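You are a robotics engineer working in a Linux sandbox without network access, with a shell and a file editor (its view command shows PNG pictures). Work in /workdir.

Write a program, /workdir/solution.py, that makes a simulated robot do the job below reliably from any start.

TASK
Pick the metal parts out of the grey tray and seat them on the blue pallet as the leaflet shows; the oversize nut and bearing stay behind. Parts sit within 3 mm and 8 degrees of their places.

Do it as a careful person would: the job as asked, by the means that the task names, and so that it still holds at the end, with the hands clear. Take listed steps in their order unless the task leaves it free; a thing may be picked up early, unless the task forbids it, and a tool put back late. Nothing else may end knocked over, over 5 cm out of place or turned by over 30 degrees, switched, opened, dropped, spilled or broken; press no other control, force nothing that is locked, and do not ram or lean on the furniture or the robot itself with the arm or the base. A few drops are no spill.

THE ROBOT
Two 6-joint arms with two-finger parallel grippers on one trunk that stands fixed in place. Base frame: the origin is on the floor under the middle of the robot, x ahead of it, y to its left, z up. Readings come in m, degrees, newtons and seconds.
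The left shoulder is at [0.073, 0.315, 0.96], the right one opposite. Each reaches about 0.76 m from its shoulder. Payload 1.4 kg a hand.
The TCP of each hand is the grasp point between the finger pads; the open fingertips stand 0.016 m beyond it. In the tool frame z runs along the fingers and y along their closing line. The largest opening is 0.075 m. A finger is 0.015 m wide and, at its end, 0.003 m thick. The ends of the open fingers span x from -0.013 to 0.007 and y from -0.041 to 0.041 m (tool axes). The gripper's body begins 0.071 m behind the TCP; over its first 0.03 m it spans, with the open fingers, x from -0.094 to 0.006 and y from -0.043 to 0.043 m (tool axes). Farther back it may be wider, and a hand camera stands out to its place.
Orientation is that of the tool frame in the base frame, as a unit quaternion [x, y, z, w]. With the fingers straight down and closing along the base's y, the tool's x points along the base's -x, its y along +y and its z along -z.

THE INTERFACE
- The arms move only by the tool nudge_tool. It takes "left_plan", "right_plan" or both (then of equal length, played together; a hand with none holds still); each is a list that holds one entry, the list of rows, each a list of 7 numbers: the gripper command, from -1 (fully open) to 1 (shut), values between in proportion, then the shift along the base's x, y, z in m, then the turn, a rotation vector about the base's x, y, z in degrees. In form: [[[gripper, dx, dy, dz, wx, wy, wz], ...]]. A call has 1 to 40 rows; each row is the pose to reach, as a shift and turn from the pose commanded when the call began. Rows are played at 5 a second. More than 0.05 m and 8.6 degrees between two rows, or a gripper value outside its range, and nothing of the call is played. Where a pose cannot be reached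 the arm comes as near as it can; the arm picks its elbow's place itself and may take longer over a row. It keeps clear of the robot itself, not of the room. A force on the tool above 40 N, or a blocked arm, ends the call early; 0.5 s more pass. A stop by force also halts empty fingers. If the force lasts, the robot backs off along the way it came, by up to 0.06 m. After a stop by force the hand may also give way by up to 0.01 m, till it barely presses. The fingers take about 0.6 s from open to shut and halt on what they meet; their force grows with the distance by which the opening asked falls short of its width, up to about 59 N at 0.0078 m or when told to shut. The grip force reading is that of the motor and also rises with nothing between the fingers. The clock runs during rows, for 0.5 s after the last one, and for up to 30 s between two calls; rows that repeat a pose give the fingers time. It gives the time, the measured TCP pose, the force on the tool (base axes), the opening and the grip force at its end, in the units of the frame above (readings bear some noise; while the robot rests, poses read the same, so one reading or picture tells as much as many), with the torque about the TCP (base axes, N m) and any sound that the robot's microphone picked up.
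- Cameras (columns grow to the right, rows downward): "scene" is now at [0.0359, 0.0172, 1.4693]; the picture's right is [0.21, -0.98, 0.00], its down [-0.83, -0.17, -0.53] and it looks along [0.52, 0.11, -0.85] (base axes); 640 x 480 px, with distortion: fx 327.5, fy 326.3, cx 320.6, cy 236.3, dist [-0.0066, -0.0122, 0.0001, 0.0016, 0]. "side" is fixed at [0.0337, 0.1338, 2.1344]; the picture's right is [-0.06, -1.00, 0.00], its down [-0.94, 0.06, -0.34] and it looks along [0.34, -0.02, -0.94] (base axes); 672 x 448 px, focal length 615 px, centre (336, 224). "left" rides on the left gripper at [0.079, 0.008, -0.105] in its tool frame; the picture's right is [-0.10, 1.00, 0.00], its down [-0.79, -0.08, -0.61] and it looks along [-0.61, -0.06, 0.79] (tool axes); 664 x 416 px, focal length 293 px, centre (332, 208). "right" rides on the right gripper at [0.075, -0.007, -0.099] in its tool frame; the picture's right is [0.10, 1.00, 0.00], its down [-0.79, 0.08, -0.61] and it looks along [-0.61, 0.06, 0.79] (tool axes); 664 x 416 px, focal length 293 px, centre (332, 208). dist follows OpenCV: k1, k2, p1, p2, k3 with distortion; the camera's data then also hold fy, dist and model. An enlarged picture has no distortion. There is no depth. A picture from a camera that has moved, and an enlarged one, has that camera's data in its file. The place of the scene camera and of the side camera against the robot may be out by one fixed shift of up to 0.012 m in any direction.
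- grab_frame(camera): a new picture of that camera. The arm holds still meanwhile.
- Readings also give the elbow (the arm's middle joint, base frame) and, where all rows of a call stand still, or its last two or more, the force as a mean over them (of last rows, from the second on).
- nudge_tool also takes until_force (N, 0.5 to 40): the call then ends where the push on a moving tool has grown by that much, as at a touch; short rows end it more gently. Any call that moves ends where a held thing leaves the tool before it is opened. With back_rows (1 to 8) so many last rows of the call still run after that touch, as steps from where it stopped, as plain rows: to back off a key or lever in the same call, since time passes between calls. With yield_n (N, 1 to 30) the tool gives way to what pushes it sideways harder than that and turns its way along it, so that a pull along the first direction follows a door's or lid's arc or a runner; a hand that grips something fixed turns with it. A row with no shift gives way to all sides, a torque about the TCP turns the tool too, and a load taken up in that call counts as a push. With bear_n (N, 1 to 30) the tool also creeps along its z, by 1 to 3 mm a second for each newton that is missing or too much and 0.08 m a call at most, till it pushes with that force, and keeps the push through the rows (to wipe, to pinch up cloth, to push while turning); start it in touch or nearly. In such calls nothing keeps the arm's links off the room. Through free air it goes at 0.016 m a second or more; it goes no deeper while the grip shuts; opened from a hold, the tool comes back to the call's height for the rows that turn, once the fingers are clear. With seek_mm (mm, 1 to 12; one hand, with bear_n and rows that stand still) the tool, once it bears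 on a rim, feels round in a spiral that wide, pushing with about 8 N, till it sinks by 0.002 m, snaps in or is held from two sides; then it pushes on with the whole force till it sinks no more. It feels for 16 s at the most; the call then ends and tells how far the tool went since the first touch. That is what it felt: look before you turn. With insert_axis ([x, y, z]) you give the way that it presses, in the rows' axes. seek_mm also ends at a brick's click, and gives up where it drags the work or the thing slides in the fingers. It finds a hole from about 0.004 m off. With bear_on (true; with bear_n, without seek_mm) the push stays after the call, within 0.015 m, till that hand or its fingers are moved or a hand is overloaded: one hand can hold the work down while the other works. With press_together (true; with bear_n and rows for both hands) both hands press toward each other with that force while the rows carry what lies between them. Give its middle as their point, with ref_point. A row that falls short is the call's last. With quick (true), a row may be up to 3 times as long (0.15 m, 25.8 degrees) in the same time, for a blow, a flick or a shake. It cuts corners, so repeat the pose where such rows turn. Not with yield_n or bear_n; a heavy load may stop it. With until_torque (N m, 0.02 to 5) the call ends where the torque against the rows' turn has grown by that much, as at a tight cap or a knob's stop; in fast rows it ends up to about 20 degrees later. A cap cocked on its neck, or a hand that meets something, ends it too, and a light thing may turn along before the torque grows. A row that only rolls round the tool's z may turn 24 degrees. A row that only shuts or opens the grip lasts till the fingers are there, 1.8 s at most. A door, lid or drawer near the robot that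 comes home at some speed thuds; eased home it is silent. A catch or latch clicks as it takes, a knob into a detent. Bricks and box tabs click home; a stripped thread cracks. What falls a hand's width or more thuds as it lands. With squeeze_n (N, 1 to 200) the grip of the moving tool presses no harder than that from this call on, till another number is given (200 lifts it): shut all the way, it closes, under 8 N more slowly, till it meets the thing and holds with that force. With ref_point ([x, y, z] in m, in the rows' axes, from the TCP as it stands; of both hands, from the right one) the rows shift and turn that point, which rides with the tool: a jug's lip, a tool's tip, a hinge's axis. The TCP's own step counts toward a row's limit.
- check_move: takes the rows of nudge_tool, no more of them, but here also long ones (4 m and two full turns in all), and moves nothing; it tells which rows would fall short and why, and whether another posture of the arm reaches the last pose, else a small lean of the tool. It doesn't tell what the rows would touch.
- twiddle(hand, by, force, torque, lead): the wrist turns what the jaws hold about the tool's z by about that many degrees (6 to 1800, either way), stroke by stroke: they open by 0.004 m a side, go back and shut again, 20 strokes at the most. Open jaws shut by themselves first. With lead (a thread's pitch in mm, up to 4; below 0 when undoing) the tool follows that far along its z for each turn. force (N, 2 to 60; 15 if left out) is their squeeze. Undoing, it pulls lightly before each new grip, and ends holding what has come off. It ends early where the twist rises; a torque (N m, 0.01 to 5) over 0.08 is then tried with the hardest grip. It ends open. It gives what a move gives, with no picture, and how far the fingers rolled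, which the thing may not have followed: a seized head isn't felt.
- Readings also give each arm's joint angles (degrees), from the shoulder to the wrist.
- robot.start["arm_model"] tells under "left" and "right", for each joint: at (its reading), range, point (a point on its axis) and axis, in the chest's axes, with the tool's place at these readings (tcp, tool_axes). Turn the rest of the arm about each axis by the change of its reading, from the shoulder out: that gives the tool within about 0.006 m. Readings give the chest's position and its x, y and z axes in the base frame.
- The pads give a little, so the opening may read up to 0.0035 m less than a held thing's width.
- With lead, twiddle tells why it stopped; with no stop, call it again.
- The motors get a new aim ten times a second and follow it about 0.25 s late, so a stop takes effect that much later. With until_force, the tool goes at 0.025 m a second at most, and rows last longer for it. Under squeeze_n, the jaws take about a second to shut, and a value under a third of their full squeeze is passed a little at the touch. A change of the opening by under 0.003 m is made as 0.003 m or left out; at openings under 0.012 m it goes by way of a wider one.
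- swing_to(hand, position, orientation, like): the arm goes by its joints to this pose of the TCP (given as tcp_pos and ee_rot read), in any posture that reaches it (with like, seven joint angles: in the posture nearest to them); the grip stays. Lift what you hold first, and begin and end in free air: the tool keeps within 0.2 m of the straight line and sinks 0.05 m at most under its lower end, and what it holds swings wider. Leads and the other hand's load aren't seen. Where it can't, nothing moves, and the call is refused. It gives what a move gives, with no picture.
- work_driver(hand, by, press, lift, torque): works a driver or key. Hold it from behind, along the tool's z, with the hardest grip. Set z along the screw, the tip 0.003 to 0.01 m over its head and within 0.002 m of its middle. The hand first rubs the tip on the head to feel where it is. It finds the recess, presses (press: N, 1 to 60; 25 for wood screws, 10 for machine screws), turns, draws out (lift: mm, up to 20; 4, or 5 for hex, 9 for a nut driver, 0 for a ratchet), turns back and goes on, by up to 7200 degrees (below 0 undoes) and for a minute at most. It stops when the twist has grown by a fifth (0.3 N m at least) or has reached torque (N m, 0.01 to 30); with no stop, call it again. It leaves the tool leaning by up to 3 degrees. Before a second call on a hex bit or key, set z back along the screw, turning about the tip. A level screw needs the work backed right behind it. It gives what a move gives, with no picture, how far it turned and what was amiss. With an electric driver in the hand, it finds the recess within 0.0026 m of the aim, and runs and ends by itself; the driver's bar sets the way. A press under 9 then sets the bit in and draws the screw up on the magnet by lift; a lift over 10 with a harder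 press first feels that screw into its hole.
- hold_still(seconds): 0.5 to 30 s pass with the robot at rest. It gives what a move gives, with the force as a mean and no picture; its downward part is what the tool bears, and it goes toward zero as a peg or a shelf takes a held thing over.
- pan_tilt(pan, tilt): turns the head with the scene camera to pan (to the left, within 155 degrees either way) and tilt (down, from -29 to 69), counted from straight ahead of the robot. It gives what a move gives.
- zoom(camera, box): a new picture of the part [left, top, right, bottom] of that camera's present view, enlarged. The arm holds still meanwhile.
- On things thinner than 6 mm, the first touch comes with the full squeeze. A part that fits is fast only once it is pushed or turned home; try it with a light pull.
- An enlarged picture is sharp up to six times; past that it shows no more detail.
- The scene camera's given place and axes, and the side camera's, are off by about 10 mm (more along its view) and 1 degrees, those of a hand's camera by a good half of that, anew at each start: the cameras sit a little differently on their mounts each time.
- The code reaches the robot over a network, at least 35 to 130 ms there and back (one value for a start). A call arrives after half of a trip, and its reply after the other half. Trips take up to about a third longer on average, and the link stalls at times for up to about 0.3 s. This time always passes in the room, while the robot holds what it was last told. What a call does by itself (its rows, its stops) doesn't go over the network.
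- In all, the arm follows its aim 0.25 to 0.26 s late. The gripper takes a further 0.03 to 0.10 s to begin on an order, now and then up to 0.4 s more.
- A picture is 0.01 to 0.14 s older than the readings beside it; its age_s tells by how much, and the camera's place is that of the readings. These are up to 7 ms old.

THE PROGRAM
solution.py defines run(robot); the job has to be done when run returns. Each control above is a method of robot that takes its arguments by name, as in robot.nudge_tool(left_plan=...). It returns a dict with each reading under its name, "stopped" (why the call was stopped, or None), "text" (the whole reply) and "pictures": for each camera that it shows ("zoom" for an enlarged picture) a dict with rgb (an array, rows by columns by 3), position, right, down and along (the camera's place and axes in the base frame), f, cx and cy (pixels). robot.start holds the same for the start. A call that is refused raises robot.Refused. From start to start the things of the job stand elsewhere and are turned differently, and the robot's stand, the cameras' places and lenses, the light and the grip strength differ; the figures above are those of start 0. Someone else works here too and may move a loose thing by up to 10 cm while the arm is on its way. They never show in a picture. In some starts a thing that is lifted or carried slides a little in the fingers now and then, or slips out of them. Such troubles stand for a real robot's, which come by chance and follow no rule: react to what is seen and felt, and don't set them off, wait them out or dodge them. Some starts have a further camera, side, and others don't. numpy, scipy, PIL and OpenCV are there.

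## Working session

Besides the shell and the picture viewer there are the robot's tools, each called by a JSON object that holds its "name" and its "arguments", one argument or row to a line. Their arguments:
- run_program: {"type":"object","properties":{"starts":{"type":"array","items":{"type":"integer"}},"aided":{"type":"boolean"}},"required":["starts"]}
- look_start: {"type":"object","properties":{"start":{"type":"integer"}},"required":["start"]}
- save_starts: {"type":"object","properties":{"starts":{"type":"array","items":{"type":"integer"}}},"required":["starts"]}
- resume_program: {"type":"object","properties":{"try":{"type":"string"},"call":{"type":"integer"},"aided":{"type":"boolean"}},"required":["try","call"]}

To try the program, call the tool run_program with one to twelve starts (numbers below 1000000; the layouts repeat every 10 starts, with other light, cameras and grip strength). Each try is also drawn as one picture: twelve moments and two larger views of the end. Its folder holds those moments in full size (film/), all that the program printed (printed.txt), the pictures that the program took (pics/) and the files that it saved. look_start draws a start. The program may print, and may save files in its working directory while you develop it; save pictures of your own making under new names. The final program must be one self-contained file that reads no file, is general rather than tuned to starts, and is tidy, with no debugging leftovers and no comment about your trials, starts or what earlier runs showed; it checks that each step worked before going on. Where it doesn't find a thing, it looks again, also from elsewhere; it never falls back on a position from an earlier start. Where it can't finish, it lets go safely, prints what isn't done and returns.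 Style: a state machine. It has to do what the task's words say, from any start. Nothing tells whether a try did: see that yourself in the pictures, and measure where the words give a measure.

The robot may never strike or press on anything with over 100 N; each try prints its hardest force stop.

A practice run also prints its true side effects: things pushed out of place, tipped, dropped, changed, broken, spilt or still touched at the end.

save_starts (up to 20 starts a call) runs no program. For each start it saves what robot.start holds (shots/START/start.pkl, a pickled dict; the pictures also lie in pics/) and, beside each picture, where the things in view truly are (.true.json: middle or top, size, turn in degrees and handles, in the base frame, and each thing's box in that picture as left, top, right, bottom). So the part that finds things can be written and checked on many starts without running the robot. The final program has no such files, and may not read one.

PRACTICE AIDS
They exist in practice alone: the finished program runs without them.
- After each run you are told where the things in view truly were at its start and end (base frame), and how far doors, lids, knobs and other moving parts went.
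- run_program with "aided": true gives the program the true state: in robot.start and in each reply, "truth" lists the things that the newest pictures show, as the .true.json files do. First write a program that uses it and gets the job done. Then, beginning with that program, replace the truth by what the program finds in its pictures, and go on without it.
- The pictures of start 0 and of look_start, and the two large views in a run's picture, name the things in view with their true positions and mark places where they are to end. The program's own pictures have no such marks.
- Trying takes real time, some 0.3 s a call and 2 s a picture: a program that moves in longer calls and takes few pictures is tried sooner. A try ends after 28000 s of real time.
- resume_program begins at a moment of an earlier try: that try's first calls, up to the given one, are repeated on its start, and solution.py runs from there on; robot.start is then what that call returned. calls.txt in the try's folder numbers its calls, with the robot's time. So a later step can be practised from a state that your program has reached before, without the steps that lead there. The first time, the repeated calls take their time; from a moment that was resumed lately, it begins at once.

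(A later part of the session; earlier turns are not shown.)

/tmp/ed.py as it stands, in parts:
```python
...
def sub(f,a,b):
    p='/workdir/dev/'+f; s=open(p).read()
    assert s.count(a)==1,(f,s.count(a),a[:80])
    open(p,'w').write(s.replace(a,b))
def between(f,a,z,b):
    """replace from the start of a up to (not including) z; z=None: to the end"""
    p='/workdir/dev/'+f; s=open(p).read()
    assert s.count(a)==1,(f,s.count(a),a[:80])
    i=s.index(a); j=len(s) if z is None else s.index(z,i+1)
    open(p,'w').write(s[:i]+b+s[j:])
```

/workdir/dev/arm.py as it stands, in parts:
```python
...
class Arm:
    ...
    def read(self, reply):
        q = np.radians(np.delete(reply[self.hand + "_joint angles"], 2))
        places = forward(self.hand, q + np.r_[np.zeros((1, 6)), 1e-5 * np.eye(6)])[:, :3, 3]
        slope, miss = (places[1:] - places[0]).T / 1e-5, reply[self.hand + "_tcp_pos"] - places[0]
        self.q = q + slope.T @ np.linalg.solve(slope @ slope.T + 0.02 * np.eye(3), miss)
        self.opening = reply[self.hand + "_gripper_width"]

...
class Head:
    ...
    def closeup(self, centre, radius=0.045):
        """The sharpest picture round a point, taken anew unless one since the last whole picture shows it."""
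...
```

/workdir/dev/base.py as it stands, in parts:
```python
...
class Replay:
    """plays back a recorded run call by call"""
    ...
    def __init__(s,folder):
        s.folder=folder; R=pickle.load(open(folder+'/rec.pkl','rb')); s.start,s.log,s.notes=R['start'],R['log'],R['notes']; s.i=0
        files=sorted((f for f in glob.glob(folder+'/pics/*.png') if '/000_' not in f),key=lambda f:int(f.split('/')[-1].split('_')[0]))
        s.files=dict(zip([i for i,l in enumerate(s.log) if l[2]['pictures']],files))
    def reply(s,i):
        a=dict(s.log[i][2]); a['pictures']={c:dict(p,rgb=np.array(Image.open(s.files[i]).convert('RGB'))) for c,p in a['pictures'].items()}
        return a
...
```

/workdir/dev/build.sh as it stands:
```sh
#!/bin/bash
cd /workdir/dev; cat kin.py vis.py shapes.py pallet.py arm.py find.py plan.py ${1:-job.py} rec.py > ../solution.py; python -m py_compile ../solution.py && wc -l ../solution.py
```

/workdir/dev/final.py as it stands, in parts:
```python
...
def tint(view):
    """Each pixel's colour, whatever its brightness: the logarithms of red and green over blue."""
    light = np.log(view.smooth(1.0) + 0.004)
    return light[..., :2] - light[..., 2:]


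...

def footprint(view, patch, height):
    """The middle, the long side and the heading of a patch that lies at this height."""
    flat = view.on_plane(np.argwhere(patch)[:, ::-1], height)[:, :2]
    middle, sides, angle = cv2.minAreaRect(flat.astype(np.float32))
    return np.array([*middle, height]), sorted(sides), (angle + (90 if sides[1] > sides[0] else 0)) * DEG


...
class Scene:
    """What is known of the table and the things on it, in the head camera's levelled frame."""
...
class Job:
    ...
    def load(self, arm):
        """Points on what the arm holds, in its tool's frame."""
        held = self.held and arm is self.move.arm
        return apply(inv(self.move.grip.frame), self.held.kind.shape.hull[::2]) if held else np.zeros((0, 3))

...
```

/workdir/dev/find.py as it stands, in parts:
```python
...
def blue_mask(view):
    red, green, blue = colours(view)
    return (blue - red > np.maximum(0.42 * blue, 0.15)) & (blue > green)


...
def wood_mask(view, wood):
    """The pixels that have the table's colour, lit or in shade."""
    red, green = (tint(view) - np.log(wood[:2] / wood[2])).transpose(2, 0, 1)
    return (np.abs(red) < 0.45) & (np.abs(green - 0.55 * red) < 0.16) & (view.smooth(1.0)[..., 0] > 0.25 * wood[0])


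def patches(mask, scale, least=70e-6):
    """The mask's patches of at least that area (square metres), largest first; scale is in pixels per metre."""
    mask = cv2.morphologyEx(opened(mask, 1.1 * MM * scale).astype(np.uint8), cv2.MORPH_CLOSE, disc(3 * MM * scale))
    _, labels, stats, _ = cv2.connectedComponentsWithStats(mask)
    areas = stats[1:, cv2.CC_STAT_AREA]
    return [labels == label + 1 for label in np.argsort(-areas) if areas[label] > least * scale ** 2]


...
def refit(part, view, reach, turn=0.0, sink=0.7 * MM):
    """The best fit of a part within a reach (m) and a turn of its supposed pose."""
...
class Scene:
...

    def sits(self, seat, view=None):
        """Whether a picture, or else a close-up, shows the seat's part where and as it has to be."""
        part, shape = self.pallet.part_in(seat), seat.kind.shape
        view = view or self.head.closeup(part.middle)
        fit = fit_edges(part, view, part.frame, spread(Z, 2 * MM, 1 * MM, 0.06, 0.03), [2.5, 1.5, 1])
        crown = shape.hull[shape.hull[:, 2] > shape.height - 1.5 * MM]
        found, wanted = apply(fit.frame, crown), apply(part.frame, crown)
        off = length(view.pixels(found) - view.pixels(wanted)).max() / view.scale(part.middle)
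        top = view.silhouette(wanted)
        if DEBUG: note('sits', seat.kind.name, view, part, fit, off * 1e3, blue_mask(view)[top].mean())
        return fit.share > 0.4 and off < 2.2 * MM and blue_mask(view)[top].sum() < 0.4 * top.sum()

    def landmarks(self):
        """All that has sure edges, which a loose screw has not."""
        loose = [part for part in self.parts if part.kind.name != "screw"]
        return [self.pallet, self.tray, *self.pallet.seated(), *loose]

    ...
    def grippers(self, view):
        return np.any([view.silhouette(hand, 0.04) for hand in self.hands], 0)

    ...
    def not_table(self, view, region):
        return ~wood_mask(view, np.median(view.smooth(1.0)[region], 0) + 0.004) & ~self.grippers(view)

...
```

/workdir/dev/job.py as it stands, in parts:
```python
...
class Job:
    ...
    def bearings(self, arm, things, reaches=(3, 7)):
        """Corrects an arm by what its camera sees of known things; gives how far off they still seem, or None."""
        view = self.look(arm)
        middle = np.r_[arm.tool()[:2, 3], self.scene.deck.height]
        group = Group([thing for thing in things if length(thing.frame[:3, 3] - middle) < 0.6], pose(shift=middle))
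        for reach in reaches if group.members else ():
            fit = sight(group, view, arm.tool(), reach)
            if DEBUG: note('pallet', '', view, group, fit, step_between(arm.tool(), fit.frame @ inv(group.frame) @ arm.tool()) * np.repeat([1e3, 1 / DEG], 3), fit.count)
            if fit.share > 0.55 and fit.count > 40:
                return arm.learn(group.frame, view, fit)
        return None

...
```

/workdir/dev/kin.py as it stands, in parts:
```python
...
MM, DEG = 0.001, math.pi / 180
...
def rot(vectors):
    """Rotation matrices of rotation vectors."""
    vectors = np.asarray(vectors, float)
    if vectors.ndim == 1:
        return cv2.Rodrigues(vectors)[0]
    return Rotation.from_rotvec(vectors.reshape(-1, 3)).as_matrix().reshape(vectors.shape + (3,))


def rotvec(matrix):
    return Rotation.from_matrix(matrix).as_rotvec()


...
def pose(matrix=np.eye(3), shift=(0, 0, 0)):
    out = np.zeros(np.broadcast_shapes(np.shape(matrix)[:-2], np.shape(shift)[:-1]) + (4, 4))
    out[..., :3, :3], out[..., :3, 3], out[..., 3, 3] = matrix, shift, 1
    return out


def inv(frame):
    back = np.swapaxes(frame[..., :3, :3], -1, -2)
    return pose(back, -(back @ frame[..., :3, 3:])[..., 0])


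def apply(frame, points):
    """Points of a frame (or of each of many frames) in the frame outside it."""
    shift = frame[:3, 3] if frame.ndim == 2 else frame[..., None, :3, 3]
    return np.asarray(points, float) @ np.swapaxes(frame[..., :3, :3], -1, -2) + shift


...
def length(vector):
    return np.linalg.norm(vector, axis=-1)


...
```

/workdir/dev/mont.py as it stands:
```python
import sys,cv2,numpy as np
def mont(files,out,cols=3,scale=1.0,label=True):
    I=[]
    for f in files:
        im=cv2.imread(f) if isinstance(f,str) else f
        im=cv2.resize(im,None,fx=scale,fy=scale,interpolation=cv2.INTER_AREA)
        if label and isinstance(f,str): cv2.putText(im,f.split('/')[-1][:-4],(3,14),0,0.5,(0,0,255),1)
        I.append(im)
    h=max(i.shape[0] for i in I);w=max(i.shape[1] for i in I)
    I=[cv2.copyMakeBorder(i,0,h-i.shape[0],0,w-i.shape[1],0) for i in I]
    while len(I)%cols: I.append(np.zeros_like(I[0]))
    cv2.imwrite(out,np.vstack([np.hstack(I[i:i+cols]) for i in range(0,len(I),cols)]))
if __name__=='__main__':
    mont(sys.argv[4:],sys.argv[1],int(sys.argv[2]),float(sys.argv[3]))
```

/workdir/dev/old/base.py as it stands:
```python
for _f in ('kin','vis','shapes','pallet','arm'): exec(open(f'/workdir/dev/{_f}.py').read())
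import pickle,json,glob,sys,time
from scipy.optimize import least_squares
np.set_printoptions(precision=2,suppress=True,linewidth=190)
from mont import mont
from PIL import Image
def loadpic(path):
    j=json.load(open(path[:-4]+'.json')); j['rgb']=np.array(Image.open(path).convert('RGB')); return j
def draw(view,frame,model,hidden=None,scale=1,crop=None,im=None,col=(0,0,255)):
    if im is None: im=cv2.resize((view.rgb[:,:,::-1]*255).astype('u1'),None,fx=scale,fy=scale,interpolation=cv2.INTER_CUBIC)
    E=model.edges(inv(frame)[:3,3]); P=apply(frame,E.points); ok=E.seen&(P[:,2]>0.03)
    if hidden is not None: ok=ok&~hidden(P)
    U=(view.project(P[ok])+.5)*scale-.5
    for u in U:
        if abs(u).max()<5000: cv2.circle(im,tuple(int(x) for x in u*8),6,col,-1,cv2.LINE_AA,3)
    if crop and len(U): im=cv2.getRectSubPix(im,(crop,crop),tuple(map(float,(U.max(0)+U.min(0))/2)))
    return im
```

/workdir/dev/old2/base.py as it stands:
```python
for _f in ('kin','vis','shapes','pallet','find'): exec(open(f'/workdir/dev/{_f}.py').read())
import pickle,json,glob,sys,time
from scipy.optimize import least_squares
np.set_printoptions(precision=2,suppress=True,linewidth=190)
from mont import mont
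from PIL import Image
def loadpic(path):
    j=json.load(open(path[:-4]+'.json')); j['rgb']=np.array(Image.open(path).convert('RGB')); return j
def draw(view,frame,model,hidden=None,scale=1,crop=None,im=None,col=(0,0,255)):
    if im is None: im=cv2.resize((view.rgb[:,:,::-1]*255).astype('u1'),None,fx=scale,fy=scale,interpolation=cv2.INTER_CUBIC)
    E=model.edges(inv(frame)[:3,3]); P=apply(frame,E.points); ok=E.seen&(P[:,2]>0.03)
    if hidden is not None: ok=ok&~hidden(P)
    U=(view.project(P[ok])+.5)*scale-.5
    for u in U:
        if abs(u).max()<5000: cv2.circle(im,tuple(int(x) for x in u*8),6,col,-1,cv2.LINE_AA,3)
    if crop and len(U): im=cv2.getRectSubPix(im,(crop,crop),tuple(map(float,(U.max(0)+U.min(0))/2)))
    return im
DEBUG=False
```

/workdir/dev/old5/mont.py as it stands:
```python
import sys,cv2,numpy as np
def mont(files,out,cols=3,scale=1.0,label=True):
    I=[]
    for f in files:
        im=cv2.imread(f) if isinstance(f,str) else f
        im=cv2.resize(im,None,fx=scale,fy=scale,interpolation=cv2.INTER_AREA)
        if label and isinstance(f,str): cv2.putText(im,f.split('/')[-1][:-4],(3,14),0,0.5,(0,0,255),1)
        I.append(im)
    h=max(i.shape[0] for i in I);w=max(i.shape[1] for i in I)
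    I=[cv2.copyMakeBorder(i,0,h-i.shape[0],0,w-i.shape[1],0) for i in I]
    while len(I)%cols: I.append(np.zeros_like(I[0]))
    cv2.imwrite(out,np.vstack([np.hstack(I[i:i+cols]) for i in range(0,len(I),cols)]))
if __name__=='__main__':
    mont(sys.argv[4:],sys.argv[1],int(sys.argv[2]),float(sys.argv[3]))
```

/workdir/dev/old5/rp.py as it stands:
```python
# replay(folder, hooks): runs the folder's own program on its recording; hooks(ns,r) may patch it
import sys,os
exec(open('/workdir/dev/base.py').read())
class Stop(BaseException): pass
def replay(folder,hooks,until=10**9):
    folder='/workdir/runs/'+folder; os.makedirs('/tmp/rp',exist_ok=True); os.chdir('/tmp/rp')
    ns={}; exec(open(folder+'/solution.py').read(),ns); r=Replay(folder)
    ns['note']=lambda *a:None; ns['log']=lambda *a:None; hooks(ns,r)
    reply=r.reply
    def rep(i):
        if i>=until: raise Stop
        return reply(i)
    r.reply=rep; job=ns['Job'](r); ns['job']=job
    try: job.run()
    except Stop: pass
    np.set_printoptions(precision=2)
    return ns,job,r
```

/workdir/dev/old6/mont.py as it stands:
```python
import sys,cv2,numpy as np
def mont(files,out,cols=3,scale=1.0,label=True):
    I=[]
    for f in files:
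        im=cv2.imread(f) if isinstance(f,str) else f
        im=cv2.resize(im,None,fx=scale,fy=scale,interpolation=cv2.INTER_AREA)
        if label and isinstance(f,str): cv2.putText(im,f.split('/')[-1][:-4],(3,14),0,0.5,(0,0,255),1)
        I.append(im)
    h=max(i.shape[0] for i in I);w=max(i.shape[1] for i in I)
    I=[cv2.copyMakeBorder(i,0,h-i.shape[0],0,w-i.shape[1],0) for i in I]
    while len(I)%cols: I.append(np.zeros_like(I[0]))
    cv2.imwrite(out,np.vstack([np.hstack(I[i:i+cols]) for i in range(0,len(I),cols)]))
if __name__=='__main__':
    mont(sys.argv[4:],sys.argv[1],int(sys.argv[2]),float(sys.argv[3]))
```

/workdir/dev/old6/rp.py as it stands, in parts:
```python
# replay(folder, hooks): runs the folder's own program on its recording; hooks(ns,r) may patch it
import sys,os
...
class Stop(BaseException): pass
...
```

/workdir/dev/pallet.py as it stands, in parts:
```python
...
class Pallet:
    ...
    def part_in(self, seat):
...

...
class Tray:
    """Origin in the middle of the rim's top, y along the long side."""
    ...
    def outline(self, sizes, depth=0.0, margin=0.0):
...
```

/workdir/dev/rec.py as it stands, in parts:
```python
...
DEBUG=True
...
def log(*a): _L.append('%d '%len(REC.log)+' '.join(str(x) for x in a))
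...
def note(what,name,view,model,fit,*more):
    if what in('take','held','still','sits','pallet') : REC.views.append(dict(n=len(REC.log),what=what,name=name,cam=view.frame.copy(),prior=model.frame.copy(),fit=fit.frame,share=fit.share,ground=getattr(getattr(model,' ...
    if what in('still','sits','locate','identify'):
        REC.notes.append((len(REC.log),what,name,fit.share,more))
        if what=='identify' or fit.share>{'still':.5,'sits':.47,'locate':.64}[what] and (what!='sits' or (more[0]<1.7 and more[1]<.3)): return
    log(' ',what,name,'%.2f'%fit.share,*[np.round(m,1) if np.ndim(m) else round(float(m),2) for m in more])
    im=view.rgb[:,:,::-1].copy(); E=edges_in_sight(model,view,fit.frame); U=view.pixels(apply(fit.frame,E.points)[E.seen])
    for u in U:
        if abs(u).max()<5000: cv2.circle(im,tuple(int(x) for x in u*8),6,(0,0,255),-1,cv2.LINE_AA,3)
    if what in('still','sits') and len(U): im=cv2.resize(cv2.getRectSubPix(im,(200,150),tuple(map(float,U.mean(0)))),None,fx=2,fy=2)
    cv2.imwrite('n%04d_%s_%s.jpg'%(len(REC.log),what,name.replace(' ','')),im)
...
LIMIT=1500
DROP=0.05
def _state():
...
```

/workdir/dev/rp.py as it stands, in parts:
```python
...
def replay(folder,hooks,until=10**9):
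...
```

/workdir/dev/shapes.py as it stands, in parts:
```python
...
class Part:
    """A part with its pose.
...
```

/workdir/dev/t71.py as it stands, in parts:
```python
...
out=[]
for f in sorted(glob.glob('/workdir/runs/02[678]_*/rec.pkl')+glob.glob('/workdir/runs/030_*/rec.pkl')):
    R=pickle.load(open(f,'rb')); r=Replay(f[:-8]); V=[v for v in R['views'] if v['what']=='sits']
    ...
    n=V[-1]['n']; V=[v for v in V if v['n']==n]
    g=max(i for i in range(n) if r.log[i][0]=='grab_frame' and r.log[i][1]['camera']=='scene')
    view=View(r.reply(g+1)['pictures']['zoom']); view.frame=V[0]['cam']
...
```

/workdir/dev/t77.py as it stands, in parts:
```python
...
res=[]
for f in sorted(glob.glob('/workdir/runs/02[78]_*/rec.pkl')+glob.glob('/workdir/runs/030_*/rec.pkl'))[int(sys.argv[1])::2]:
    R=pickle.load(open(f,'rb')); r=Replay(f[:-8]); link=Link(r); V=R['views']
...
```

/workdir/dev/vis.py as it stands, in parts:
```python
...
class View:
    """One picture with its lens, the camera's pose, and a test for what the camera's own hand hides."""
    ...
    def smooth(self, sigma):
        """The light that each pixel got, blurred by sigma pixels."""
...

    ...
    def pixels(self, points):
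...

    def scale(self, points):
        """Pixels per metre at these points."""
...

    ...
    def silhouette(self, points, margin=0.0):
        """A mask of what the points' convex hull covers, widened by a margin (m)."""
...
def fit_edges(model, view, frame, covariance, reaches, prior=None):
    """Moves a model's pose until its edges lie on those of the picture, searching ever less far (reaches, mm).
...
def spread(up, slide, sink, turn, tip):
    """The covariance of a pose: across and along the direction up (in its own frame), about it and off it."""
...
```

View /tmp/m.png

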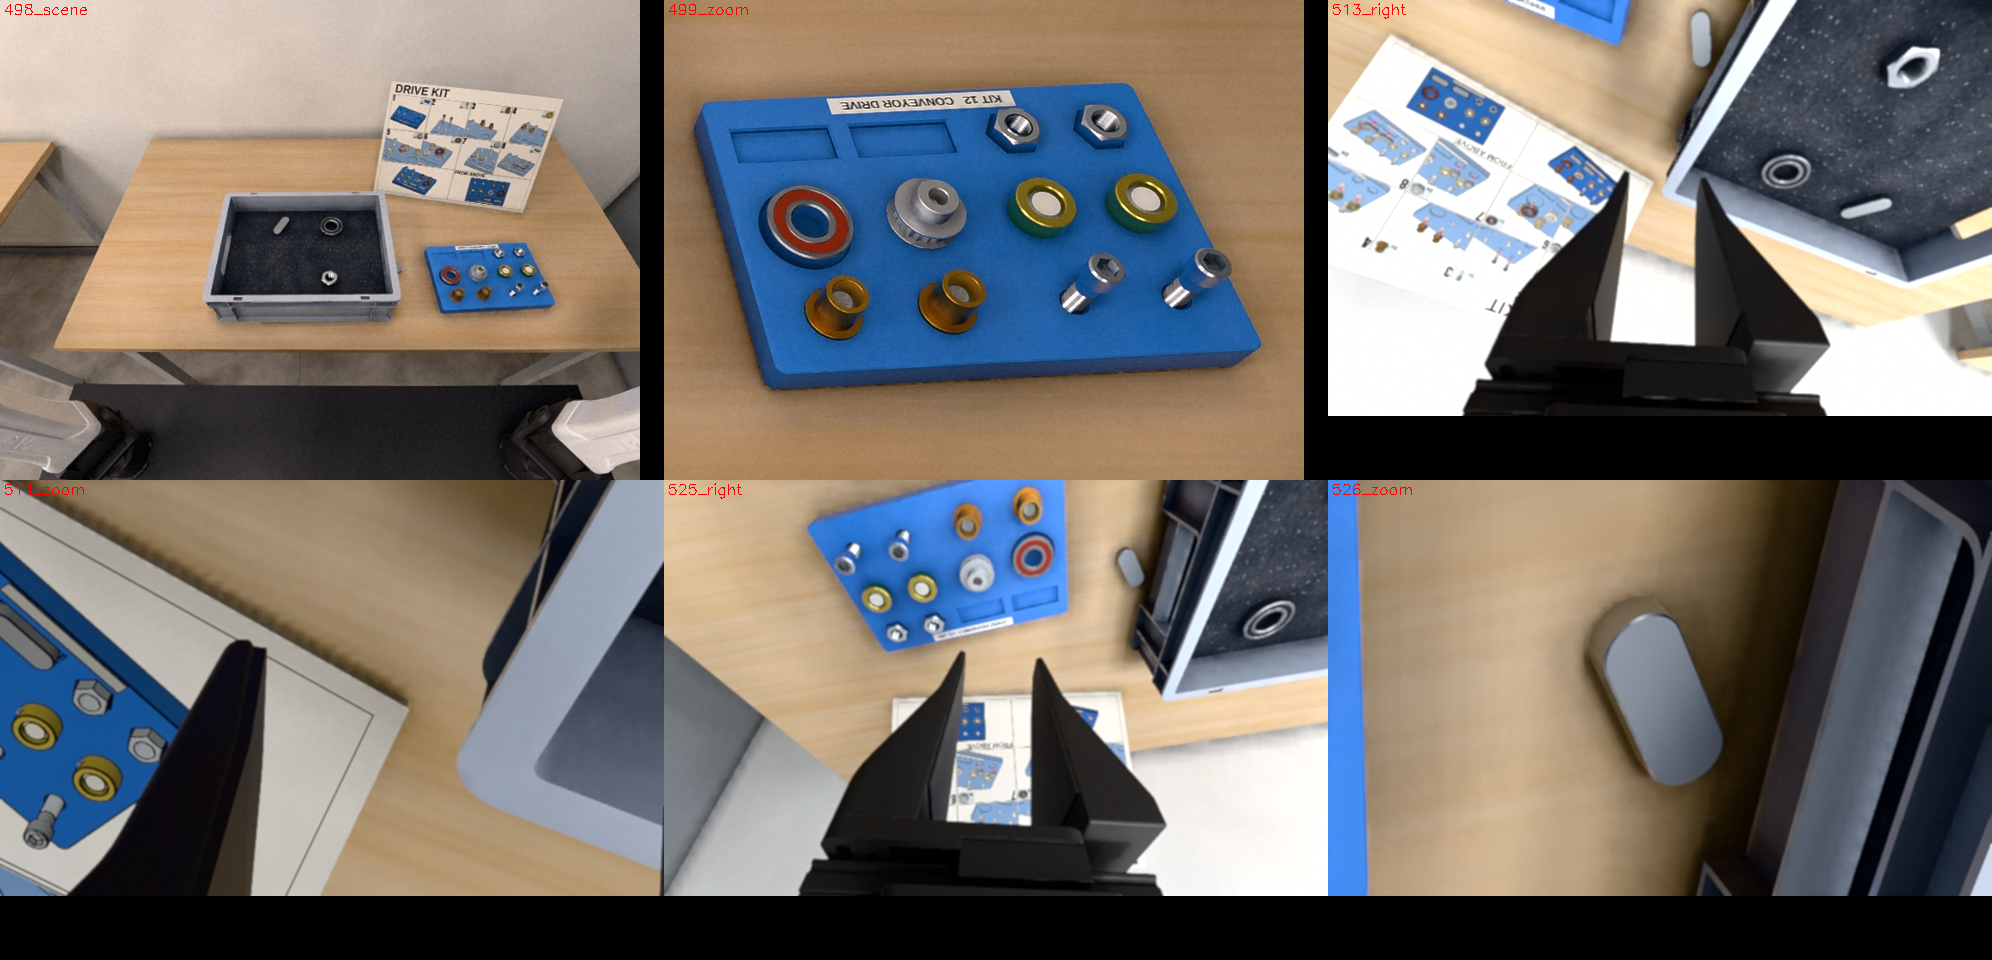

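```bash
cd /workdir/dev; export OMP_NUM_THREADS=1; cat > t78.py <<'EOF'
exec(open('rp.py').read())
def hooks(ns,r):
    ident=ns['identify']; ims=[]
    def f(view,patch,ground,kinds):
        out=ident(view,patch,ground,kinds)
        if r.i>460:
            m,s,h=ns['footprint'](view,patch,ground.height+.01); print(r.i,ground.name,m,s,out[0])
            im=view.rgb[:,:,::-1].copy(); reg=ground.region(view)
            im[patch]=im[patch]//2+np.array([0,0,127],np.uint8); im[~reg]//=2; cv2.imwrite('/tmp/id_%d.png'%r.i,im)
            pickle.dump((view.rgb,view.frame,view.focal,view.centre,patch,reg,ground.height),open('/tmp/id_%d.pkl'%r.i,'wb'))
        return out
    ns['identify']=f
    ns['DROP']=0
import time; t=time.time()
try: replay('030_start103',hooks,490)
except Exception: import traceback; traceback.print_exc()
print(time.time()-t)
EOF
rm -f /tmp/id_*; python t78.py; ls /tmp/id_*; python mont.py /tmp/m.png 3 1 /tmp/id_*.png
```

```text
474 table [ 0.8 -0.2  0.8] [0.05112306773662567, 0.13703912496566772] 0.0
485 table [ 0.5 -0.2  0.8] [0.03655194491147995, 0.11852160096168518] 0.0
486 table [ 0.7 -0.4  0.8] [0.1136811226606369, 0.14509087800979614] 0.0
174.95820999145508
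/tmp/id_474.pkl
/tmp/id_474.png
/tmp/id_485.pkl
/tmp/id_485.png
/tmp/id_486.pkl
/tmp/id_486.png
```

View /tmp/m.png

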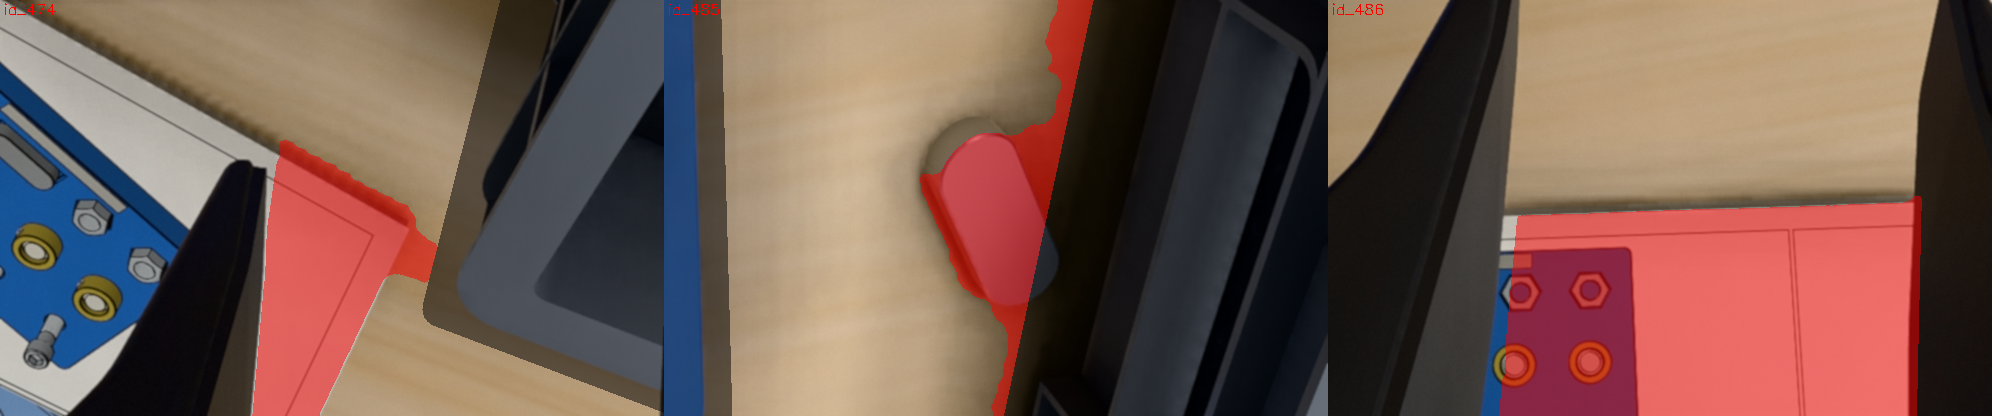

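```bash
cd /workdir/dev; export OMP_NUM_THREADS=1; cat > t79.py <<'EOF'
exec(open('base.py').read())
rgb,frame,focal,centre,patch,reg,h=pickle.load(open('/tmp/id_485.pkl','rb'))
v=View(dict(rgb=rgb,f=focal[0],cx=centre[0],cy=centre[1],right=frame[:3,0],down=frame[:3,1],along=frame[:3,2],position=frame[:3,3]))
wood=np.median(v.smooth(1.0)[reg],0)+.004; print(wood)
red,green=(tint(v)-np.log(wood[:2]/wood[2])).transpose(2,0,1)
for y in(40,150,380):
    print(y,[(x,round(float(v.smooth(1.0)[y,x,0]/wood[0]),2),round(float(red[y,x]),2),round(float(green[y,x]-.55*red[y,x]),2)) for x in range(310,460,12)])
EOF
python t79.py
```

```text
[0.46 0.34 0.22]
40 [(310, 1.07, 0.17, 0.03), (322, 0.99, 0.19, 0.04), (334, 0.88, 0.22, 0.04), (346, 0.78, 0.25, 0.06), (358, 0.68, 0.31, 0.07), (370, 0.56, 0.37, 0.07), (382, 0.46, 0.48, 0.1), (394, 0.39, 0.6, 0.13), (406, 0.3, 0.69, 0.17), (418, 0.24, 0.79, 0.2), (430, 0.14, 1.05, 0.27), (442, 0.08, 1.12, 0.22), (454, 0.04, 0.84, 0.15)]
150 [(310, 0.57, -1.04, -0.02), (322, 0.55, -1.05, -0.02), (334, 0.52, -1.05, -0.02), (346, 0.5, -1.05, -0.02), (358, 0.19, 0.5, 0.1), (370, 0.18, 0.58, 0.12), (382, 0.18, 0.61, 0.14), (394, 0.15, 0.67, 0.16), (406, 0.1, 0.86, 0.19), (418, 0.06, 0.91, 0.19), (430, 0.03, 0.69, 0.12), (442, 0.03, 0.62, 0.08), (454, 0.02, 0.31, 0.0)]
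380 [(310, 0.54, 0.2, 0.06), (322, 0.45, 0.28, 0.06), (334, 0.34, 0.42, 0.08), (346, 0.24, 0.64, 0.15), (358, 0.13, 0.86, 0.2), (370, 0.02, 0.42, -0.02), (382, 0.01, -0.09, -0.11), (394, 0.01, -0.16, -0.14), (406, 0.0, -0.39, -0.14), (418, 0.0, -0.62, -0.09), (430, 0.0, -0.73, -0.19), (442, 0.01, -0.86, -0.23), (454, 0.15, -0.7, -0.08)]
```

```bash
cd /workdir/dev; export OMP_NUM_THREADS=1; mkdir -p old8; cp kin.py vis.py shapes.py pallet.py arm.py find.py plan.py job.py rec.py old8/; cat > /tmp/e.py <<'EOF'
from ed import *
between('find.py','    def sits(self, seat, view=None):','    def landmarks(self):','''    def sits(self, seat, view=None):
        """Whether a picture, or else a close-up, shows the seat's part in it rather than cocked on its edge."""
        part, shape = self.pallet.part_in(seat), seat.kind.shape
        view = view or self.head.closeup(part.middle)
        fit = fit_edges(part, view, part.frame, spread(Z, 2 * MM, 1 * MM, 0.06, 0.03), [2.5, 1.5, 1])
        rival = refit(Part(seat.kind, part.frame, sunk=part.sunk, propped=True), view, 8 * MM, 30 * DEG)
        crown = shape.hull[shape.hull[:, 2] > shape.height - 1.5 * MM]
        wanted, *found = view.pixels(apply(np.array([part.frame, fit.frame, rival.frame]), crown))
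        off, rival_off = length(found - wanted).max(1) / view.scale(part.middle)
        top = view.silhouette(apply(part.frame, crown))
        if DEBUG: note('sits', seat.kind.name, view, part, fit, off * 1e3, blue_mask(view)[top].mean(), rival.share / max(fit.share, 0.01), rival_off * 1e3)
        return (fit.share > 0.4 and off < 2.2 * MM and blue_mask(view)[top].sum() < 0.4 * top.sum()
                and (rival.share < 1.15 * fit.share or rival_off < 2.8 * MM))

''')
sub('job.py','fit.share > 0.55 and fit.count > 40','fit.share > 0.55 and fit.count > 100')
sub('find.py','''def patches(mask, scale''','''def gloom_mask(view, wood):
    """The pixels that could be the table in deep shade, where it looks redder."""
    red = tint(view)[..., 0] - math.log(wood[0] / wood[2])
    return (red > 0) & (red < 1.3) & (view.smooth(1.0)[..., 0] < 0.5 * wood[0])


def patches(mask, scale''')
sub('find.py','''        return ~wood_mask(view, np.median(view.smooth(1.0)[region], 0) + 0.004) & ~self.grippers(view)''','''        wood = np.median(view.smooth(1.0)[region], 0) + 0.004
        gloom = gloom_mask(view, wood) & view.silhouette(self.tray.outline(Tray.OUTER, Tray.HEIGHT, 0.025))
        return ~(wood_mask(view, wood) | gloom | self.grippers(view))''')
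sub('rec.py',"(more[0]<1.7 and more[1]<.3)","(more[0]<1.7 and more[1]<.3 and (more[2]<1.1 or more[3]<2.5))")
sub('rec.py','DROP=0.05','DROP=0')
EOF
cat ed.py; PYTHONPATH=. python /tmp/e.py; grep -n "def sits" -A18 find.py; cat t59.py
```

```text
import sys
def sub(f,a,b):
    p='/workdir/dev/'+f; s=open(p).read()
    assert s.count(a)==1,(f,s.count(a),a[:80])
    open(p,'w').write(s.replace(a,b))
def between(f,a,z,b):
    """replace from the start of a up to (not including) z; z=None: to the end"""
    p='/workdir/dev/'+f; s=open(p).read()
    assert s.count(a)==1,(f,s.count(a),a[:80])
    i=s.index(a); j=len(s) if z is None else s.index(z,i+1)
    open(p,'w').write(s[:i]+b+s[j:])
293:    def sits(self, seat, view=None):
294-        """Whether a picture, or else a close-up, shows the seat's part in it rather than cocked on its edge."""
295-        part, shape = self.pallet.part_in(seat), seat.kind.shape
296-        view = view or self.head.closeup(part.middle)
297-        fit = fit_edges(part, view, part.frame, spread(Z, 2 * MM, 1 * MM, 0.06, 0.03), [2.5, 1.5, 1])
298-        rival = refit(Part(seat.kind, part.frame, sunk=part.sunk, propped=True), view, 8 * MM, 30 * DEG)
299-        crown = shape.hull[shape.hull[:, 2] > shape.height - 1.5 * MM]
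300-        wanted, *found = view.pixels(apply(np.array([part.frame, fit.frame, rival.frame]), crown))
301-        off, rival_off = length(found - wanted).max(1) / view.scale(part.middle)
302-        top = view.silhouette(apply(part.frame, crown))
303-        if DEBUG: note('sits', seat.kind.name, view, part, fit, off * 1e3, blue_mask(view)[top].mean(), rival.share / max(fit.share, 0.01), rival_off * 1e3)
304-        return (fit.share > 0.4 and off < 2.2 * MM and blue_mask(view)[top].sum() < 0.4 * top.sum()
305-                and (rival.share < 1.15 * fit.share or rival_off < 2.8 * MM))
306-
307-    def landmarks(self):
308-        """All that has sure edges, which a loose screw has not."""
309-        loose = [part for part in self.parts if part.kind.name != "screw"]
310-        return [self.pallet, self.tray, *self.pallet.seated(), *loose]
311-
# scene + calibrated arms of a recorded run
from t50 import *
import t50
def restore(run,ns):
    sc=scene_at(run,ns); r=Replay('/workdir/runs/'+run); link=Link(r); R=pickle.load(open('/workdir/runs/'+run+'/rec.pkl','rb'))
    for a,d in zip(link.arms,R['arms']):
        a.mount=d['mount']; a.adopt(d['errors']); a.sightings=d['sightings']; qs=np.array([s[0] for s in a.sightings]); a.offset=(a.tool(qs)-forward(a.hand,qs))[:,:3,3].mean(0); a.q=PARK
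    return sc,link
if __name__=='__main__':
    sc,link=restore('027_start74',[523])
    print([(p.kind.name,p.middle,p.frame[:3,0]) for p in sc.parts],sc.lumps,[a.offset for a in link.arms])
    seat=[s for s in sc.pallet.seats if s.kind.name=='nut' and not s.filled][0]; part=[p for p in sc.parts if p.kind.name=='nut'][0]
    pl=Planner(link.arms,sc,part,seat)
    for a in link.arms:
        for g in pl.grips:
            print(a.hand,round(math.degrees(math.copysign(math.acos(min(1,-g.frame[2,2])),-g.frame[2,0]))),g.width,pl.efforts(a,g,part.frame[None])[0],pl.seating(a,g).cost)
    print(len(pl.spots[0]),pl.spots[1].min())
    print(pl.taking().cost)
```

```bash
cd /workdir/dev; export OMP_NUM_THREADS=1; cat > t80.py <<'EOF'
# the new seat check on recorded pictures of seated parts (every 3rd survey), and on made-up bad poses
exec(open('base.py').read())
DEBUG=True; N=[]
def note(what,name,view,part,fit,*m): N.append((fit.share,*m))
rng=np.random.default_rng(1); res=[]
for f in sorted(glob.glob('/workdir/runs/02[678]_*/rec.pkl')+glob.glob('/workdir/runs/030_*/rec.pkl'))[int(sys.argv[1])::2]:
    R=pickle.load(open(f,'rb')); r=Replay(f[:-8]); A=[v for v in R['views'] if v['what']=='sits']
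    for c,n in enumerate(sorted({v['n'] for v in A})[::-3]):
        V=[v for v in A if v['n']==n]
        g=max(i for i in range(n) if r.log[i][0]=='grab_frame' and r.log[i][1]['camera']=='scene')
        if r.log[g+1][0]!='zoom': continue
        view=View(r.reply(g+1)['pictures']['zoom']); view.frame=V[0]['cam']; sc=Scene(None)
        for v in V:
            if v['share']<.4: continue
            seat=next(s for s in sc.pallet.seats if s.kind.name==v['name']); kind=seat.kind; sunk=-seat.frame[2,3]; name=v['name']
            sc.pallet.frame=v['prior']@inv(seat.frame); ok=sc.sits(seat,view)
            if abs(N[-1][0]-v['share'])>.02: continue
            res.append(('good',name,f.split('/')[-2],n,ok,N[-1]))
            if c==0 and '105' not in f:
                a=rng.uniform(0,2*np.pi); d=np.array([np.cos(a),np.sin(a),0]); Rr=kind.shape.radius if name!='key' else abs(d[0])*.018+.01
                if name in('nut','bearing','key'):
                    s=rng.uniform(1.5,6)*MM; tilt=np.arctan(sunk/(2*Rr-s))*rng.uniform(1,1.3)
                    B=pose(shift=s*d-Rr*d)@pose(rot(np.cross(d,Z)*tilt))@pose(shift=Rr*d)@pose(rot(rng.normal(0,6 if name=='nut' else 2)*DEG*Z))
                else: B=pose(rot(np.cross(d,Z)*rng.uniform(0,6)*DEG),rng.uniform(3.2,12)*MM*Z)
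                if length(apply(B,kind.middle)-kind.middle)<.003 and length(rotvec(B[:3,:3]))<8*DEG: continue
                sc.pallet.frame=v['prior']@inv(B)@inv(seat.frame); res.append(('bad',name,f.split('/')[-2],n,sc.sits(seat,view),N[-1]))
pickle.dump(res,open('/tmp/s%s.pkl'%sys.argv[1],'wb'))
EOF
time (python t80.py 0 & python t80.py 1; wait); python - <<'EOF'
import pickle,numpy as np
np.set_printoptions(precision=2,suppress=True,linewidth=190)
res=sum((pickle.load(open('/tmp/s%d.pkl'%i,'rb')) for i in(0,1)),[])
for k in('screw','bush','collar','pulley','bearing','nut','key'):
    g=[r for r in res if r[:2]==('good',k)]; b=[r for r in res if r[:2]==('bad',k)]; a=np.array([r[5] for r in g])
    print(k,'good',sum(r[4] for r in g),'/',len(g),'bad passed',sum(r[4] for r in b),'/',len(b),'ratio',np.percentile(a[:,3],[50,99,100]),'rivaloff',np.percentile(a[:,4],[50,99,100]))
for r in res:
    if r[0]=='good' and (not r[4] or r[5][3]>1.1): print(r[1:5],np.array(r[5]))
EOF
```

```text
screw good 446 / 446 bad passed 6 / 60 ratio [1.   1.06 1.07] rivaloff [1.2  3.62 3.97]
bush good 501 / 501 bad passed 4 / 84 ratio [1.   1.04 1.1 ] rivaloff [0.56 1.63 2.19]
collar good 407 / 407 bad passed 7 / 84 ratio [1.   1.05 1.1 ] rivaloff [0.76 2.17 2.3 ]
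pulley good 166 / 166 bad passed 3 / 42 ratio [0.98 1.04 1.07] rivaloff [2.09 2.86 2.93]
bearing good 147 / 147 bad passed 6 / 41 ratio [1.   1.02 1.03] rivaloff [0.65 2.24 2.41]
nut good 197 / 200 bad passed 14 / 82 ratio [1.   2.08 2.2 ] rivaloff [0.6  5.17 5.42]
key good 110 / 110 bad passed 7 / 79 ratio [1.   1.39 1.4 ] rivaloff [1.15 2.1  2.22]
('collar', '026_start66', 624, np.True_) [0.65 0.65 0.02 1.1  2.3 ]
('key', '028_start87', 492, np.True_) [0.78 0.76 0.07 1.27 1.37]
('key', '028_start87', 492, np.True_) [0.84 0.71 0.08 1.15 1.8 ]
('nut', '030_start105', 636, np.False_) [0.42 0.75 0.27 2.2  5.07]
('nut', '030_start105', 561, np.False_) [0.45 0.98 0.26 2.08 5.06]
('nut', '030_start105', 507, np.False_) [0.43 0.77 0.26 2.14 5.07]
('key', '030_start107', 513, np.True_) [0.7  0.88 0.05 1.4  1.99]
('key', '026_start67', 476, np.True_) [0.7  0.46 0.08 1.4  2.11]
('key', '027_start77', 523, np.True_) [0.73 0.84 0.05 1.34 2.03]
real	2m3.667s
user	3m48.332s
sys	0m3.233s
```

```bash
cd /workdir/dev; export OMP_NUM_THREADS=1; ./build.sh; sed -n '496,501p' ../runs/030_start105/calls.txt | cut -c1-120; sed -n '452,458p' ../runs/030_start103/calls.txt | cut -c1-120; grep -n "^45[0-9] " ../runs/030_start103/log.txt | head
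```

```text
2270 ../solution.py
496 880.1 s nudge_tool
497 881.2 s nudge_tool
498 882.6 s nudge_tool
499 884.0 s nudge_tool
500 889.8 s nudge_tool
501 890.5 s swing_to
452 839.3 s nudge_tool
453 840.1 s nudge_tool
454 841.2 s nudge_tool
455 842.6 s nudge_tool
456 846.2 s nudge_tool
457 846.9 s swing_to
458 847.0 s grab_frame
303:450 [sound] None ['heard: thud']
304:451 deliver
305:451 lose
306:451 LOST key 0.0 [ 487.4 -373.1  844.8]
307:452 back_off
308:455 survey
```

{"name": "resume_program", "arguments": {
  "try": "030_start105",
  "call": 501,
  "aided": true
}}

```text
start 105: the program crashed; ended at 891 s after 0 calls; force stops 0; side effects: none; picture: runs/031_start105/film.png
truly, at the start (base frame, m): kit pallet middle [0.419, -0.241, 0.761], turned -160.0 degrees; cap screw middle [0.374, 0.344, 0.812], turned 10.0 degrees; cap screw middle [0.375, 0.118, 0.812], turned -13.0 degrees; bronze bush middle [0.448, 0.359, 0.817], turned -89.0 degrees; bronze bush middle [0.378, 0.193, 0.817], turned -89.0 degrees; shaft collar middle [0.452, 0.099, 0.811], turned 111.0 degrees; shaft collar middle [0.307, 0.228, 0.811], turned -14.0 degrees; toothed pulley middle [0.37, 0.265, 0.817], turned -89.0 degrees; ball bearing middle [0.3, 0.294, 0.811], turned -89.0 degrees; steel nut middle [0.455, 0.229, 0.811], turned -75.0 degrees; steel nut middle [0.292, 0.357, 0.811], turned -48.0 degrees; parallel key middle [0.444, 0.289, 0.81], turned -27.0 degrees; parallel key middle [0.306, 0.104, 0.81], turned 15.0 degrees; oversize nut middle [0.295, 0.169, 0.813], turned -69.0 degrees; grey picking tray middle [0.369, 0.229, 0.799], turned 1.0 degrees; oversize bearing middle [0.443, 0.165, 0.811], turned -89.0 degrees
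truly, at the end (base frame, m): kit pallet middle [0.419, -0.241, 0.761], turned -160.0 degrees; cap screw middle [0.528, -0.258, 0.775], turned 63.0 degrees; cap screw middle [0.476, -0.277, 0.775], turned -19.0 degrees; bronze bush middle [0.351, -0.323, 0.777], turned 164.0 degrees; bronze bush middle [0.411, -0.302, 0.777], turned -150.0 degrees; shaft collar middle [0.51, -0.207, 0.772], turned 15.0 degrees; shaft collar middle [0.457, -0.227, 0.772], turned -97.0 degrees; toothed pulley middle [0.395, -0.25, 0.778], turned -143.0 degrees; ball bearing middle [0.334, -0.275, 0.767], turned 151.0 degrees; steel nut middle [0.492, -0.159, 0.77], turned 144.0 degrees; steel nut middle [0.292, 0.357, 0.811], turned -48.0 degrees; parallel key middle [0.444, 0.289, 0.81], turned -27.0 degrees; parallel key middle [0.306, 0.104, 0.81], turned 15.0 degrees; grey picking tray middle [0.369, 0.229, 0.799], turned 1.0 degrees; oversize nut middle [0.295, 0.17, 0.813], turned -69.0 degrees
Traceback (most recent call last):
  File "solution.py", line 2265, in run
    REC=Rec(robot)
  File "solution.py", line 2236, in __init__
    s.r=r; s.start=r.start; s.Refused=r.Refused; s.log=[]; s.t0=_time.time(); s.notes=[]; s.views=[]; s.dice=np.random.default_rng(int(r.start["pictures"]["scene"]["rgb"].sum()))
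                                                                                                                                       ~~~~~~~~~~~~~~~~~~~^^^^^^^^^
KeyError: 'scene'
```

{"name": "resume_program", "arguments": {
  "try": "030_start103",
  "call": 457,
  "aided": true
}}

```text
start 103: the program crashed; ended at 847 s after 0 calls; force stops 0; side effects: none; picture: runs/032_start103/film.png
truly, at the start (base frame, m): kit pallet middle [0.433, -0.393, 0.761], turned 93.0 degrees; cap screw middle [0.474, 0.161, 0.812], turned 9.0 degrees; cap screw middle [0.472, -0.065, 0.812], turned -14.0 degrees; bronze bush middle [0.549, 0.174, 0.817], turned -90.0 degrees; bronze bush middle [0.477, 0.01, 0.817], turned -90.0 degrees; shaft collar middle [0.549, -0.086, 0.811], turned 110.0 degrees; shaft collar middle [0.406, 0.045, 0.811], turned -15.0 degrees; toothed pulley middle [0.47, 0.082, 0.817], turned -90.0 degrees; ball bearing middle [0.4, 0.111, 0.811], turned -90.0 degrees; steel nut middle [0.554, 0.044, 0.811], turned -76.0 degrees; steel nut middle [0.393, 0.175, 0.811], turned -49.0 degrees; parallel key middle [0.544, 0.104, 0.81], turned -28.0 degrees; parallel key middle [0.403, -0.079, 0.81], turned 14.0 degrees; oversize nut middle [0.393, -0.013, 0.813], turned -70.0 degrees; oversize bearing middle [0.541, -0.02, 0.811], turned -90.0 degrees; grey picking tray middle [0.468, 0.046, 0.799], turned 0.0 degrees
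truly, at the end (base frame, m): kit pallet middle [0.433, -0.393, 0.761], turned 93.0 degrees; cap screw middle [0.385, -0.491, 0.775], turned 73.0 degrees; cap screw middle [0.382, -0.435, 0.775], turned 23.0 degrees; bronze bush middle [0.374, -0.304, 0.777], turned 145.0 degrees; bronze bush middle [0.377, -0.366, 0.777], turned -120.0 degrees; shaft collar middle [0.435, -0.432, 0.772], turned -80.0 degrees; shaft collar middle [0.438, -0.488, 0.772], turned -73.0 degrees; toothed pulley middle [0.432, -0.367, 0.778], turned -144.0 degrees; ball bearing middle [0.426, -0.302, 0.767], turned 16.0 degrees; steel nut middle [0.492, -0.487, 0.766], turned -87.0 degrees; steel nut middle [0.49, -0.436, 0.766], turned 153.0 degrees; parallel key middle [0.544, 0.104, 0.81], turned -28.0 degrees; parallel key middle [0.473, -0.176, 0.746], turned 29.0 degrees
Traceback (most recent call last):
  File "solution.py", line 2265, in run
    REC=Rec(robot)
  File "solution.py", line 2236, in __init__
    s.r=r; s.start=r.start; s.Refused=r.Refused; s.log=[]; s.t0=_time.time(); s.notes=[]; s.views=[]; s.dice=np.random.default_rng(int(r.start["pictures"]["scene"]["rgb"].sum()))
                                                                                                                                       ~~~~~~~~~~~~~~~~~~~^^^^^^^^^
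KeyError: 'scene'
```

```bash
cd /workdir/dev; cat > /tmp/e.py <<'EOF'
from ed import *
sub('rec.py','''        s.r=r; s.start=r.start;''','''        if 'left' not in r.start.get('pictures',{}):
            r.start['pictures']={c:r.grab_frame(camera=c)['pictures'][c] for c in('scene','left','right')}
        s.r=r; s.start=r.start;''')
EOF
PYTHONPATH=. python /tmp/e.py; ./build.sh
```

```text
2272 ../solution.py
```

{"name": "resume_program", "arguments": {
  "try": "030_start105",
  "call": 501,
  "aided": true
}}

```text
start 105: the program ran to its end; ended at 936 s after 67 calls; force stops 0; side effects: none; picture: runs/033_start105/film.png
truly, at the start (base frame, m): kit pallet middle [0.419, -0.241, 0.761], turned -160.0 degrees; cap screw middle [0.374, 0.344, 0.812], turned 10.0 degrees; cap screw middle [0.375, 0.118, 0.812], turned -13.0 degrees; bronze bush middle [0.448, 0.359, 0.817], turned -89.0 degrees; bronze bush middle [0.378, 0.193, 0.817], turned -89.0 degrees; shaft collar middle [0.452, 0.099, 0.811], turned 111.0 degrees; shaft collar middle [0.307, 0.228, 0.811], turned -14.0 degrees; toothed pulley middle [0.37, 0.265, 0.817], turned -89.0 degrees; ball bearing middle [0.3, 0.294, 0.811], turned -89.0 degrees; steel nut middle [0.455, 0.229, 0.811], turned -75.0 degrees; steel nut middle [0.292, 0.357, 0.811], turned -48.0 degrees; parallel key middle [0.444, 0.289, 0.81], turned -27.0 degrees; parallel key middle [0.306, 0.104, 0.81], turned 15.0 degrees; oversize nut middle [0.295, 0.169, 0.813], turned -69.0 degrees; grey picking tray middle [0.369, 0.229, 0.799], turned 1.0 degrees; oversize bearing middle [0.443, 0.165, 0.811], turned -89.0 degrees
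truly, at the end (base frame, m): kit pallet middle [0.419, -0.241, 0.761], turned -160.0 degrees; cap screw middle [0.528, -0.258, 0.775], turned 63.0 degrees; cap screw middle [0.476, -0.277, 0.775], turned -19.0 degrees; bronze bush middle [0.351, -0.323, 0.777], turned 164.0 degrees; bronze bush middle [0.411, -0.302, 0.777], turned -150.0 degrees; shaft collar middle [0.51, -0.207, 0.772], turned 15.0 degrees; shaft collar middle [0.457, -0.227, 0.772], turned -97.0 degrees; toothed pulley middle [0.395, -0.25, 0.778], turned -143.0 degrees; ball bearing middle [0.334, -0.275, 0.767], turned 151.0 degrees; steel nut middle [0.492, -0.159, 0.77], turned 144.0 degrees; steel nut middle [0.292, 0.357, 0.811], turned -48.0 degrees; parallel key middle [0.444, 0.289, 0.81], turned -27.0 degrees; parallel key middle [0.306, 0.104, 0.81], turned 15.0 degrees; grey picking tray middle [0.369, 0.229, 0.799], turned 1.0 degrees; oversize nut middle [0.295, 0.17, 0.813], turned -69.0 degrees
Not seated: screw, screw, bush, bush, collar, collar, pulley, bearing, nut, nut, key, key.
real 64 cpu 20
```

{"name": "resume_program", "arguments": {
  "try": "030_start103",
  "call": 457,
  "aided": true
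}}

```text
start 103: the program ran to its end; ended at 897 s after 66 calls; force stops 0; side effects: none; picture: runs/034_start103/film.png
truly, at the start (base frame, m): kit pallet middle [0.433, -0.393, 0.761], turned 93.0 degrees; cap screw middle [0.474, 0.161, 0.812], turned 9.0 degrees; cap screw middle [0.472, -0.065, 0.812], turned -14.0 degrees; bronze bush middle [0.549, 0.174, 0.817], turned -90.0 degrees; bronze bush middle [0.477, 0.01, 0.817], turned -90.0 degrees; shaft collar middle [0.549, -0.086, 0.811], turned 110.0 degrees; shaft collar middle [0.406, 0.045, 0.811], turned -15.0 degrees; toothed pulley middle [0.47, 0.082, 0.817], turned -90.0 degrees; ball bearing middle [0.4, 0.111, 0.811], turned -90.0 degrees; steel nut middle [0.554, 0.044, 0.811], turned -76.0 degrees; steel nut middle [0.393, 0.175, 0.811], turned -49.0 degrees; parallel key middle [0.544, 0.104, 0.81], turned -28.0 degrees; parallel key middle [0.403, -0.079, 0.81], turned 14.0 degrees; oversize nut middle [0.393, -0.013, 0.813], turned -70.0 degrees; oversize bearing middle [0.541, -0.02, 0.811], turned -90.0 degrees; grey picking tray middle [0.468, 0.046, 0.799], turned 0.0 degrees
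truly, at the end (base frame, m): kit pallet middle [0.433, -0.393, 0.761], turned 93.0 degrees; cap screw middle [0.385, -0.491, 0.775], turned 73.0 degrees; cap screw middle [0.382, -0.435, 0.775], turned 23.0 degrees; bronze bush middle [0.374, -0.304, 0.777], turned 145.0 degrees; bronze bush middle [0.377, -0.366, 0.777], turned -120.0 degrees; shaft collar middle [0.435, -0.432, 0.772], turned -80.0 degrees; shaft collar middle [0.438, -0.488, 0.772], turned -73.0 degrees; toothed pulley middle [0.432, -0.367, 0.778], turned -144.0 degrees; ball bearing middle [0.426, -0.302, 0.767], turned 16.0 degrees; steel nut middle [0.492, -0.487, 0.766], turned -87.0 degrees; steel nut middle [0.49, -0.436, 0.766], turned 153.0 degrees; parallel key middle [0.544, 0.104, 0.81], turned -28.0 degrees; parallel key middle [0.473, -0.176, 0.746], turned 29.0 degrees
Not seated: screw, screw, bush, bush, collar, collar, pulley, bearing, nut, nut, key, key.
real 71 cpu 23
```

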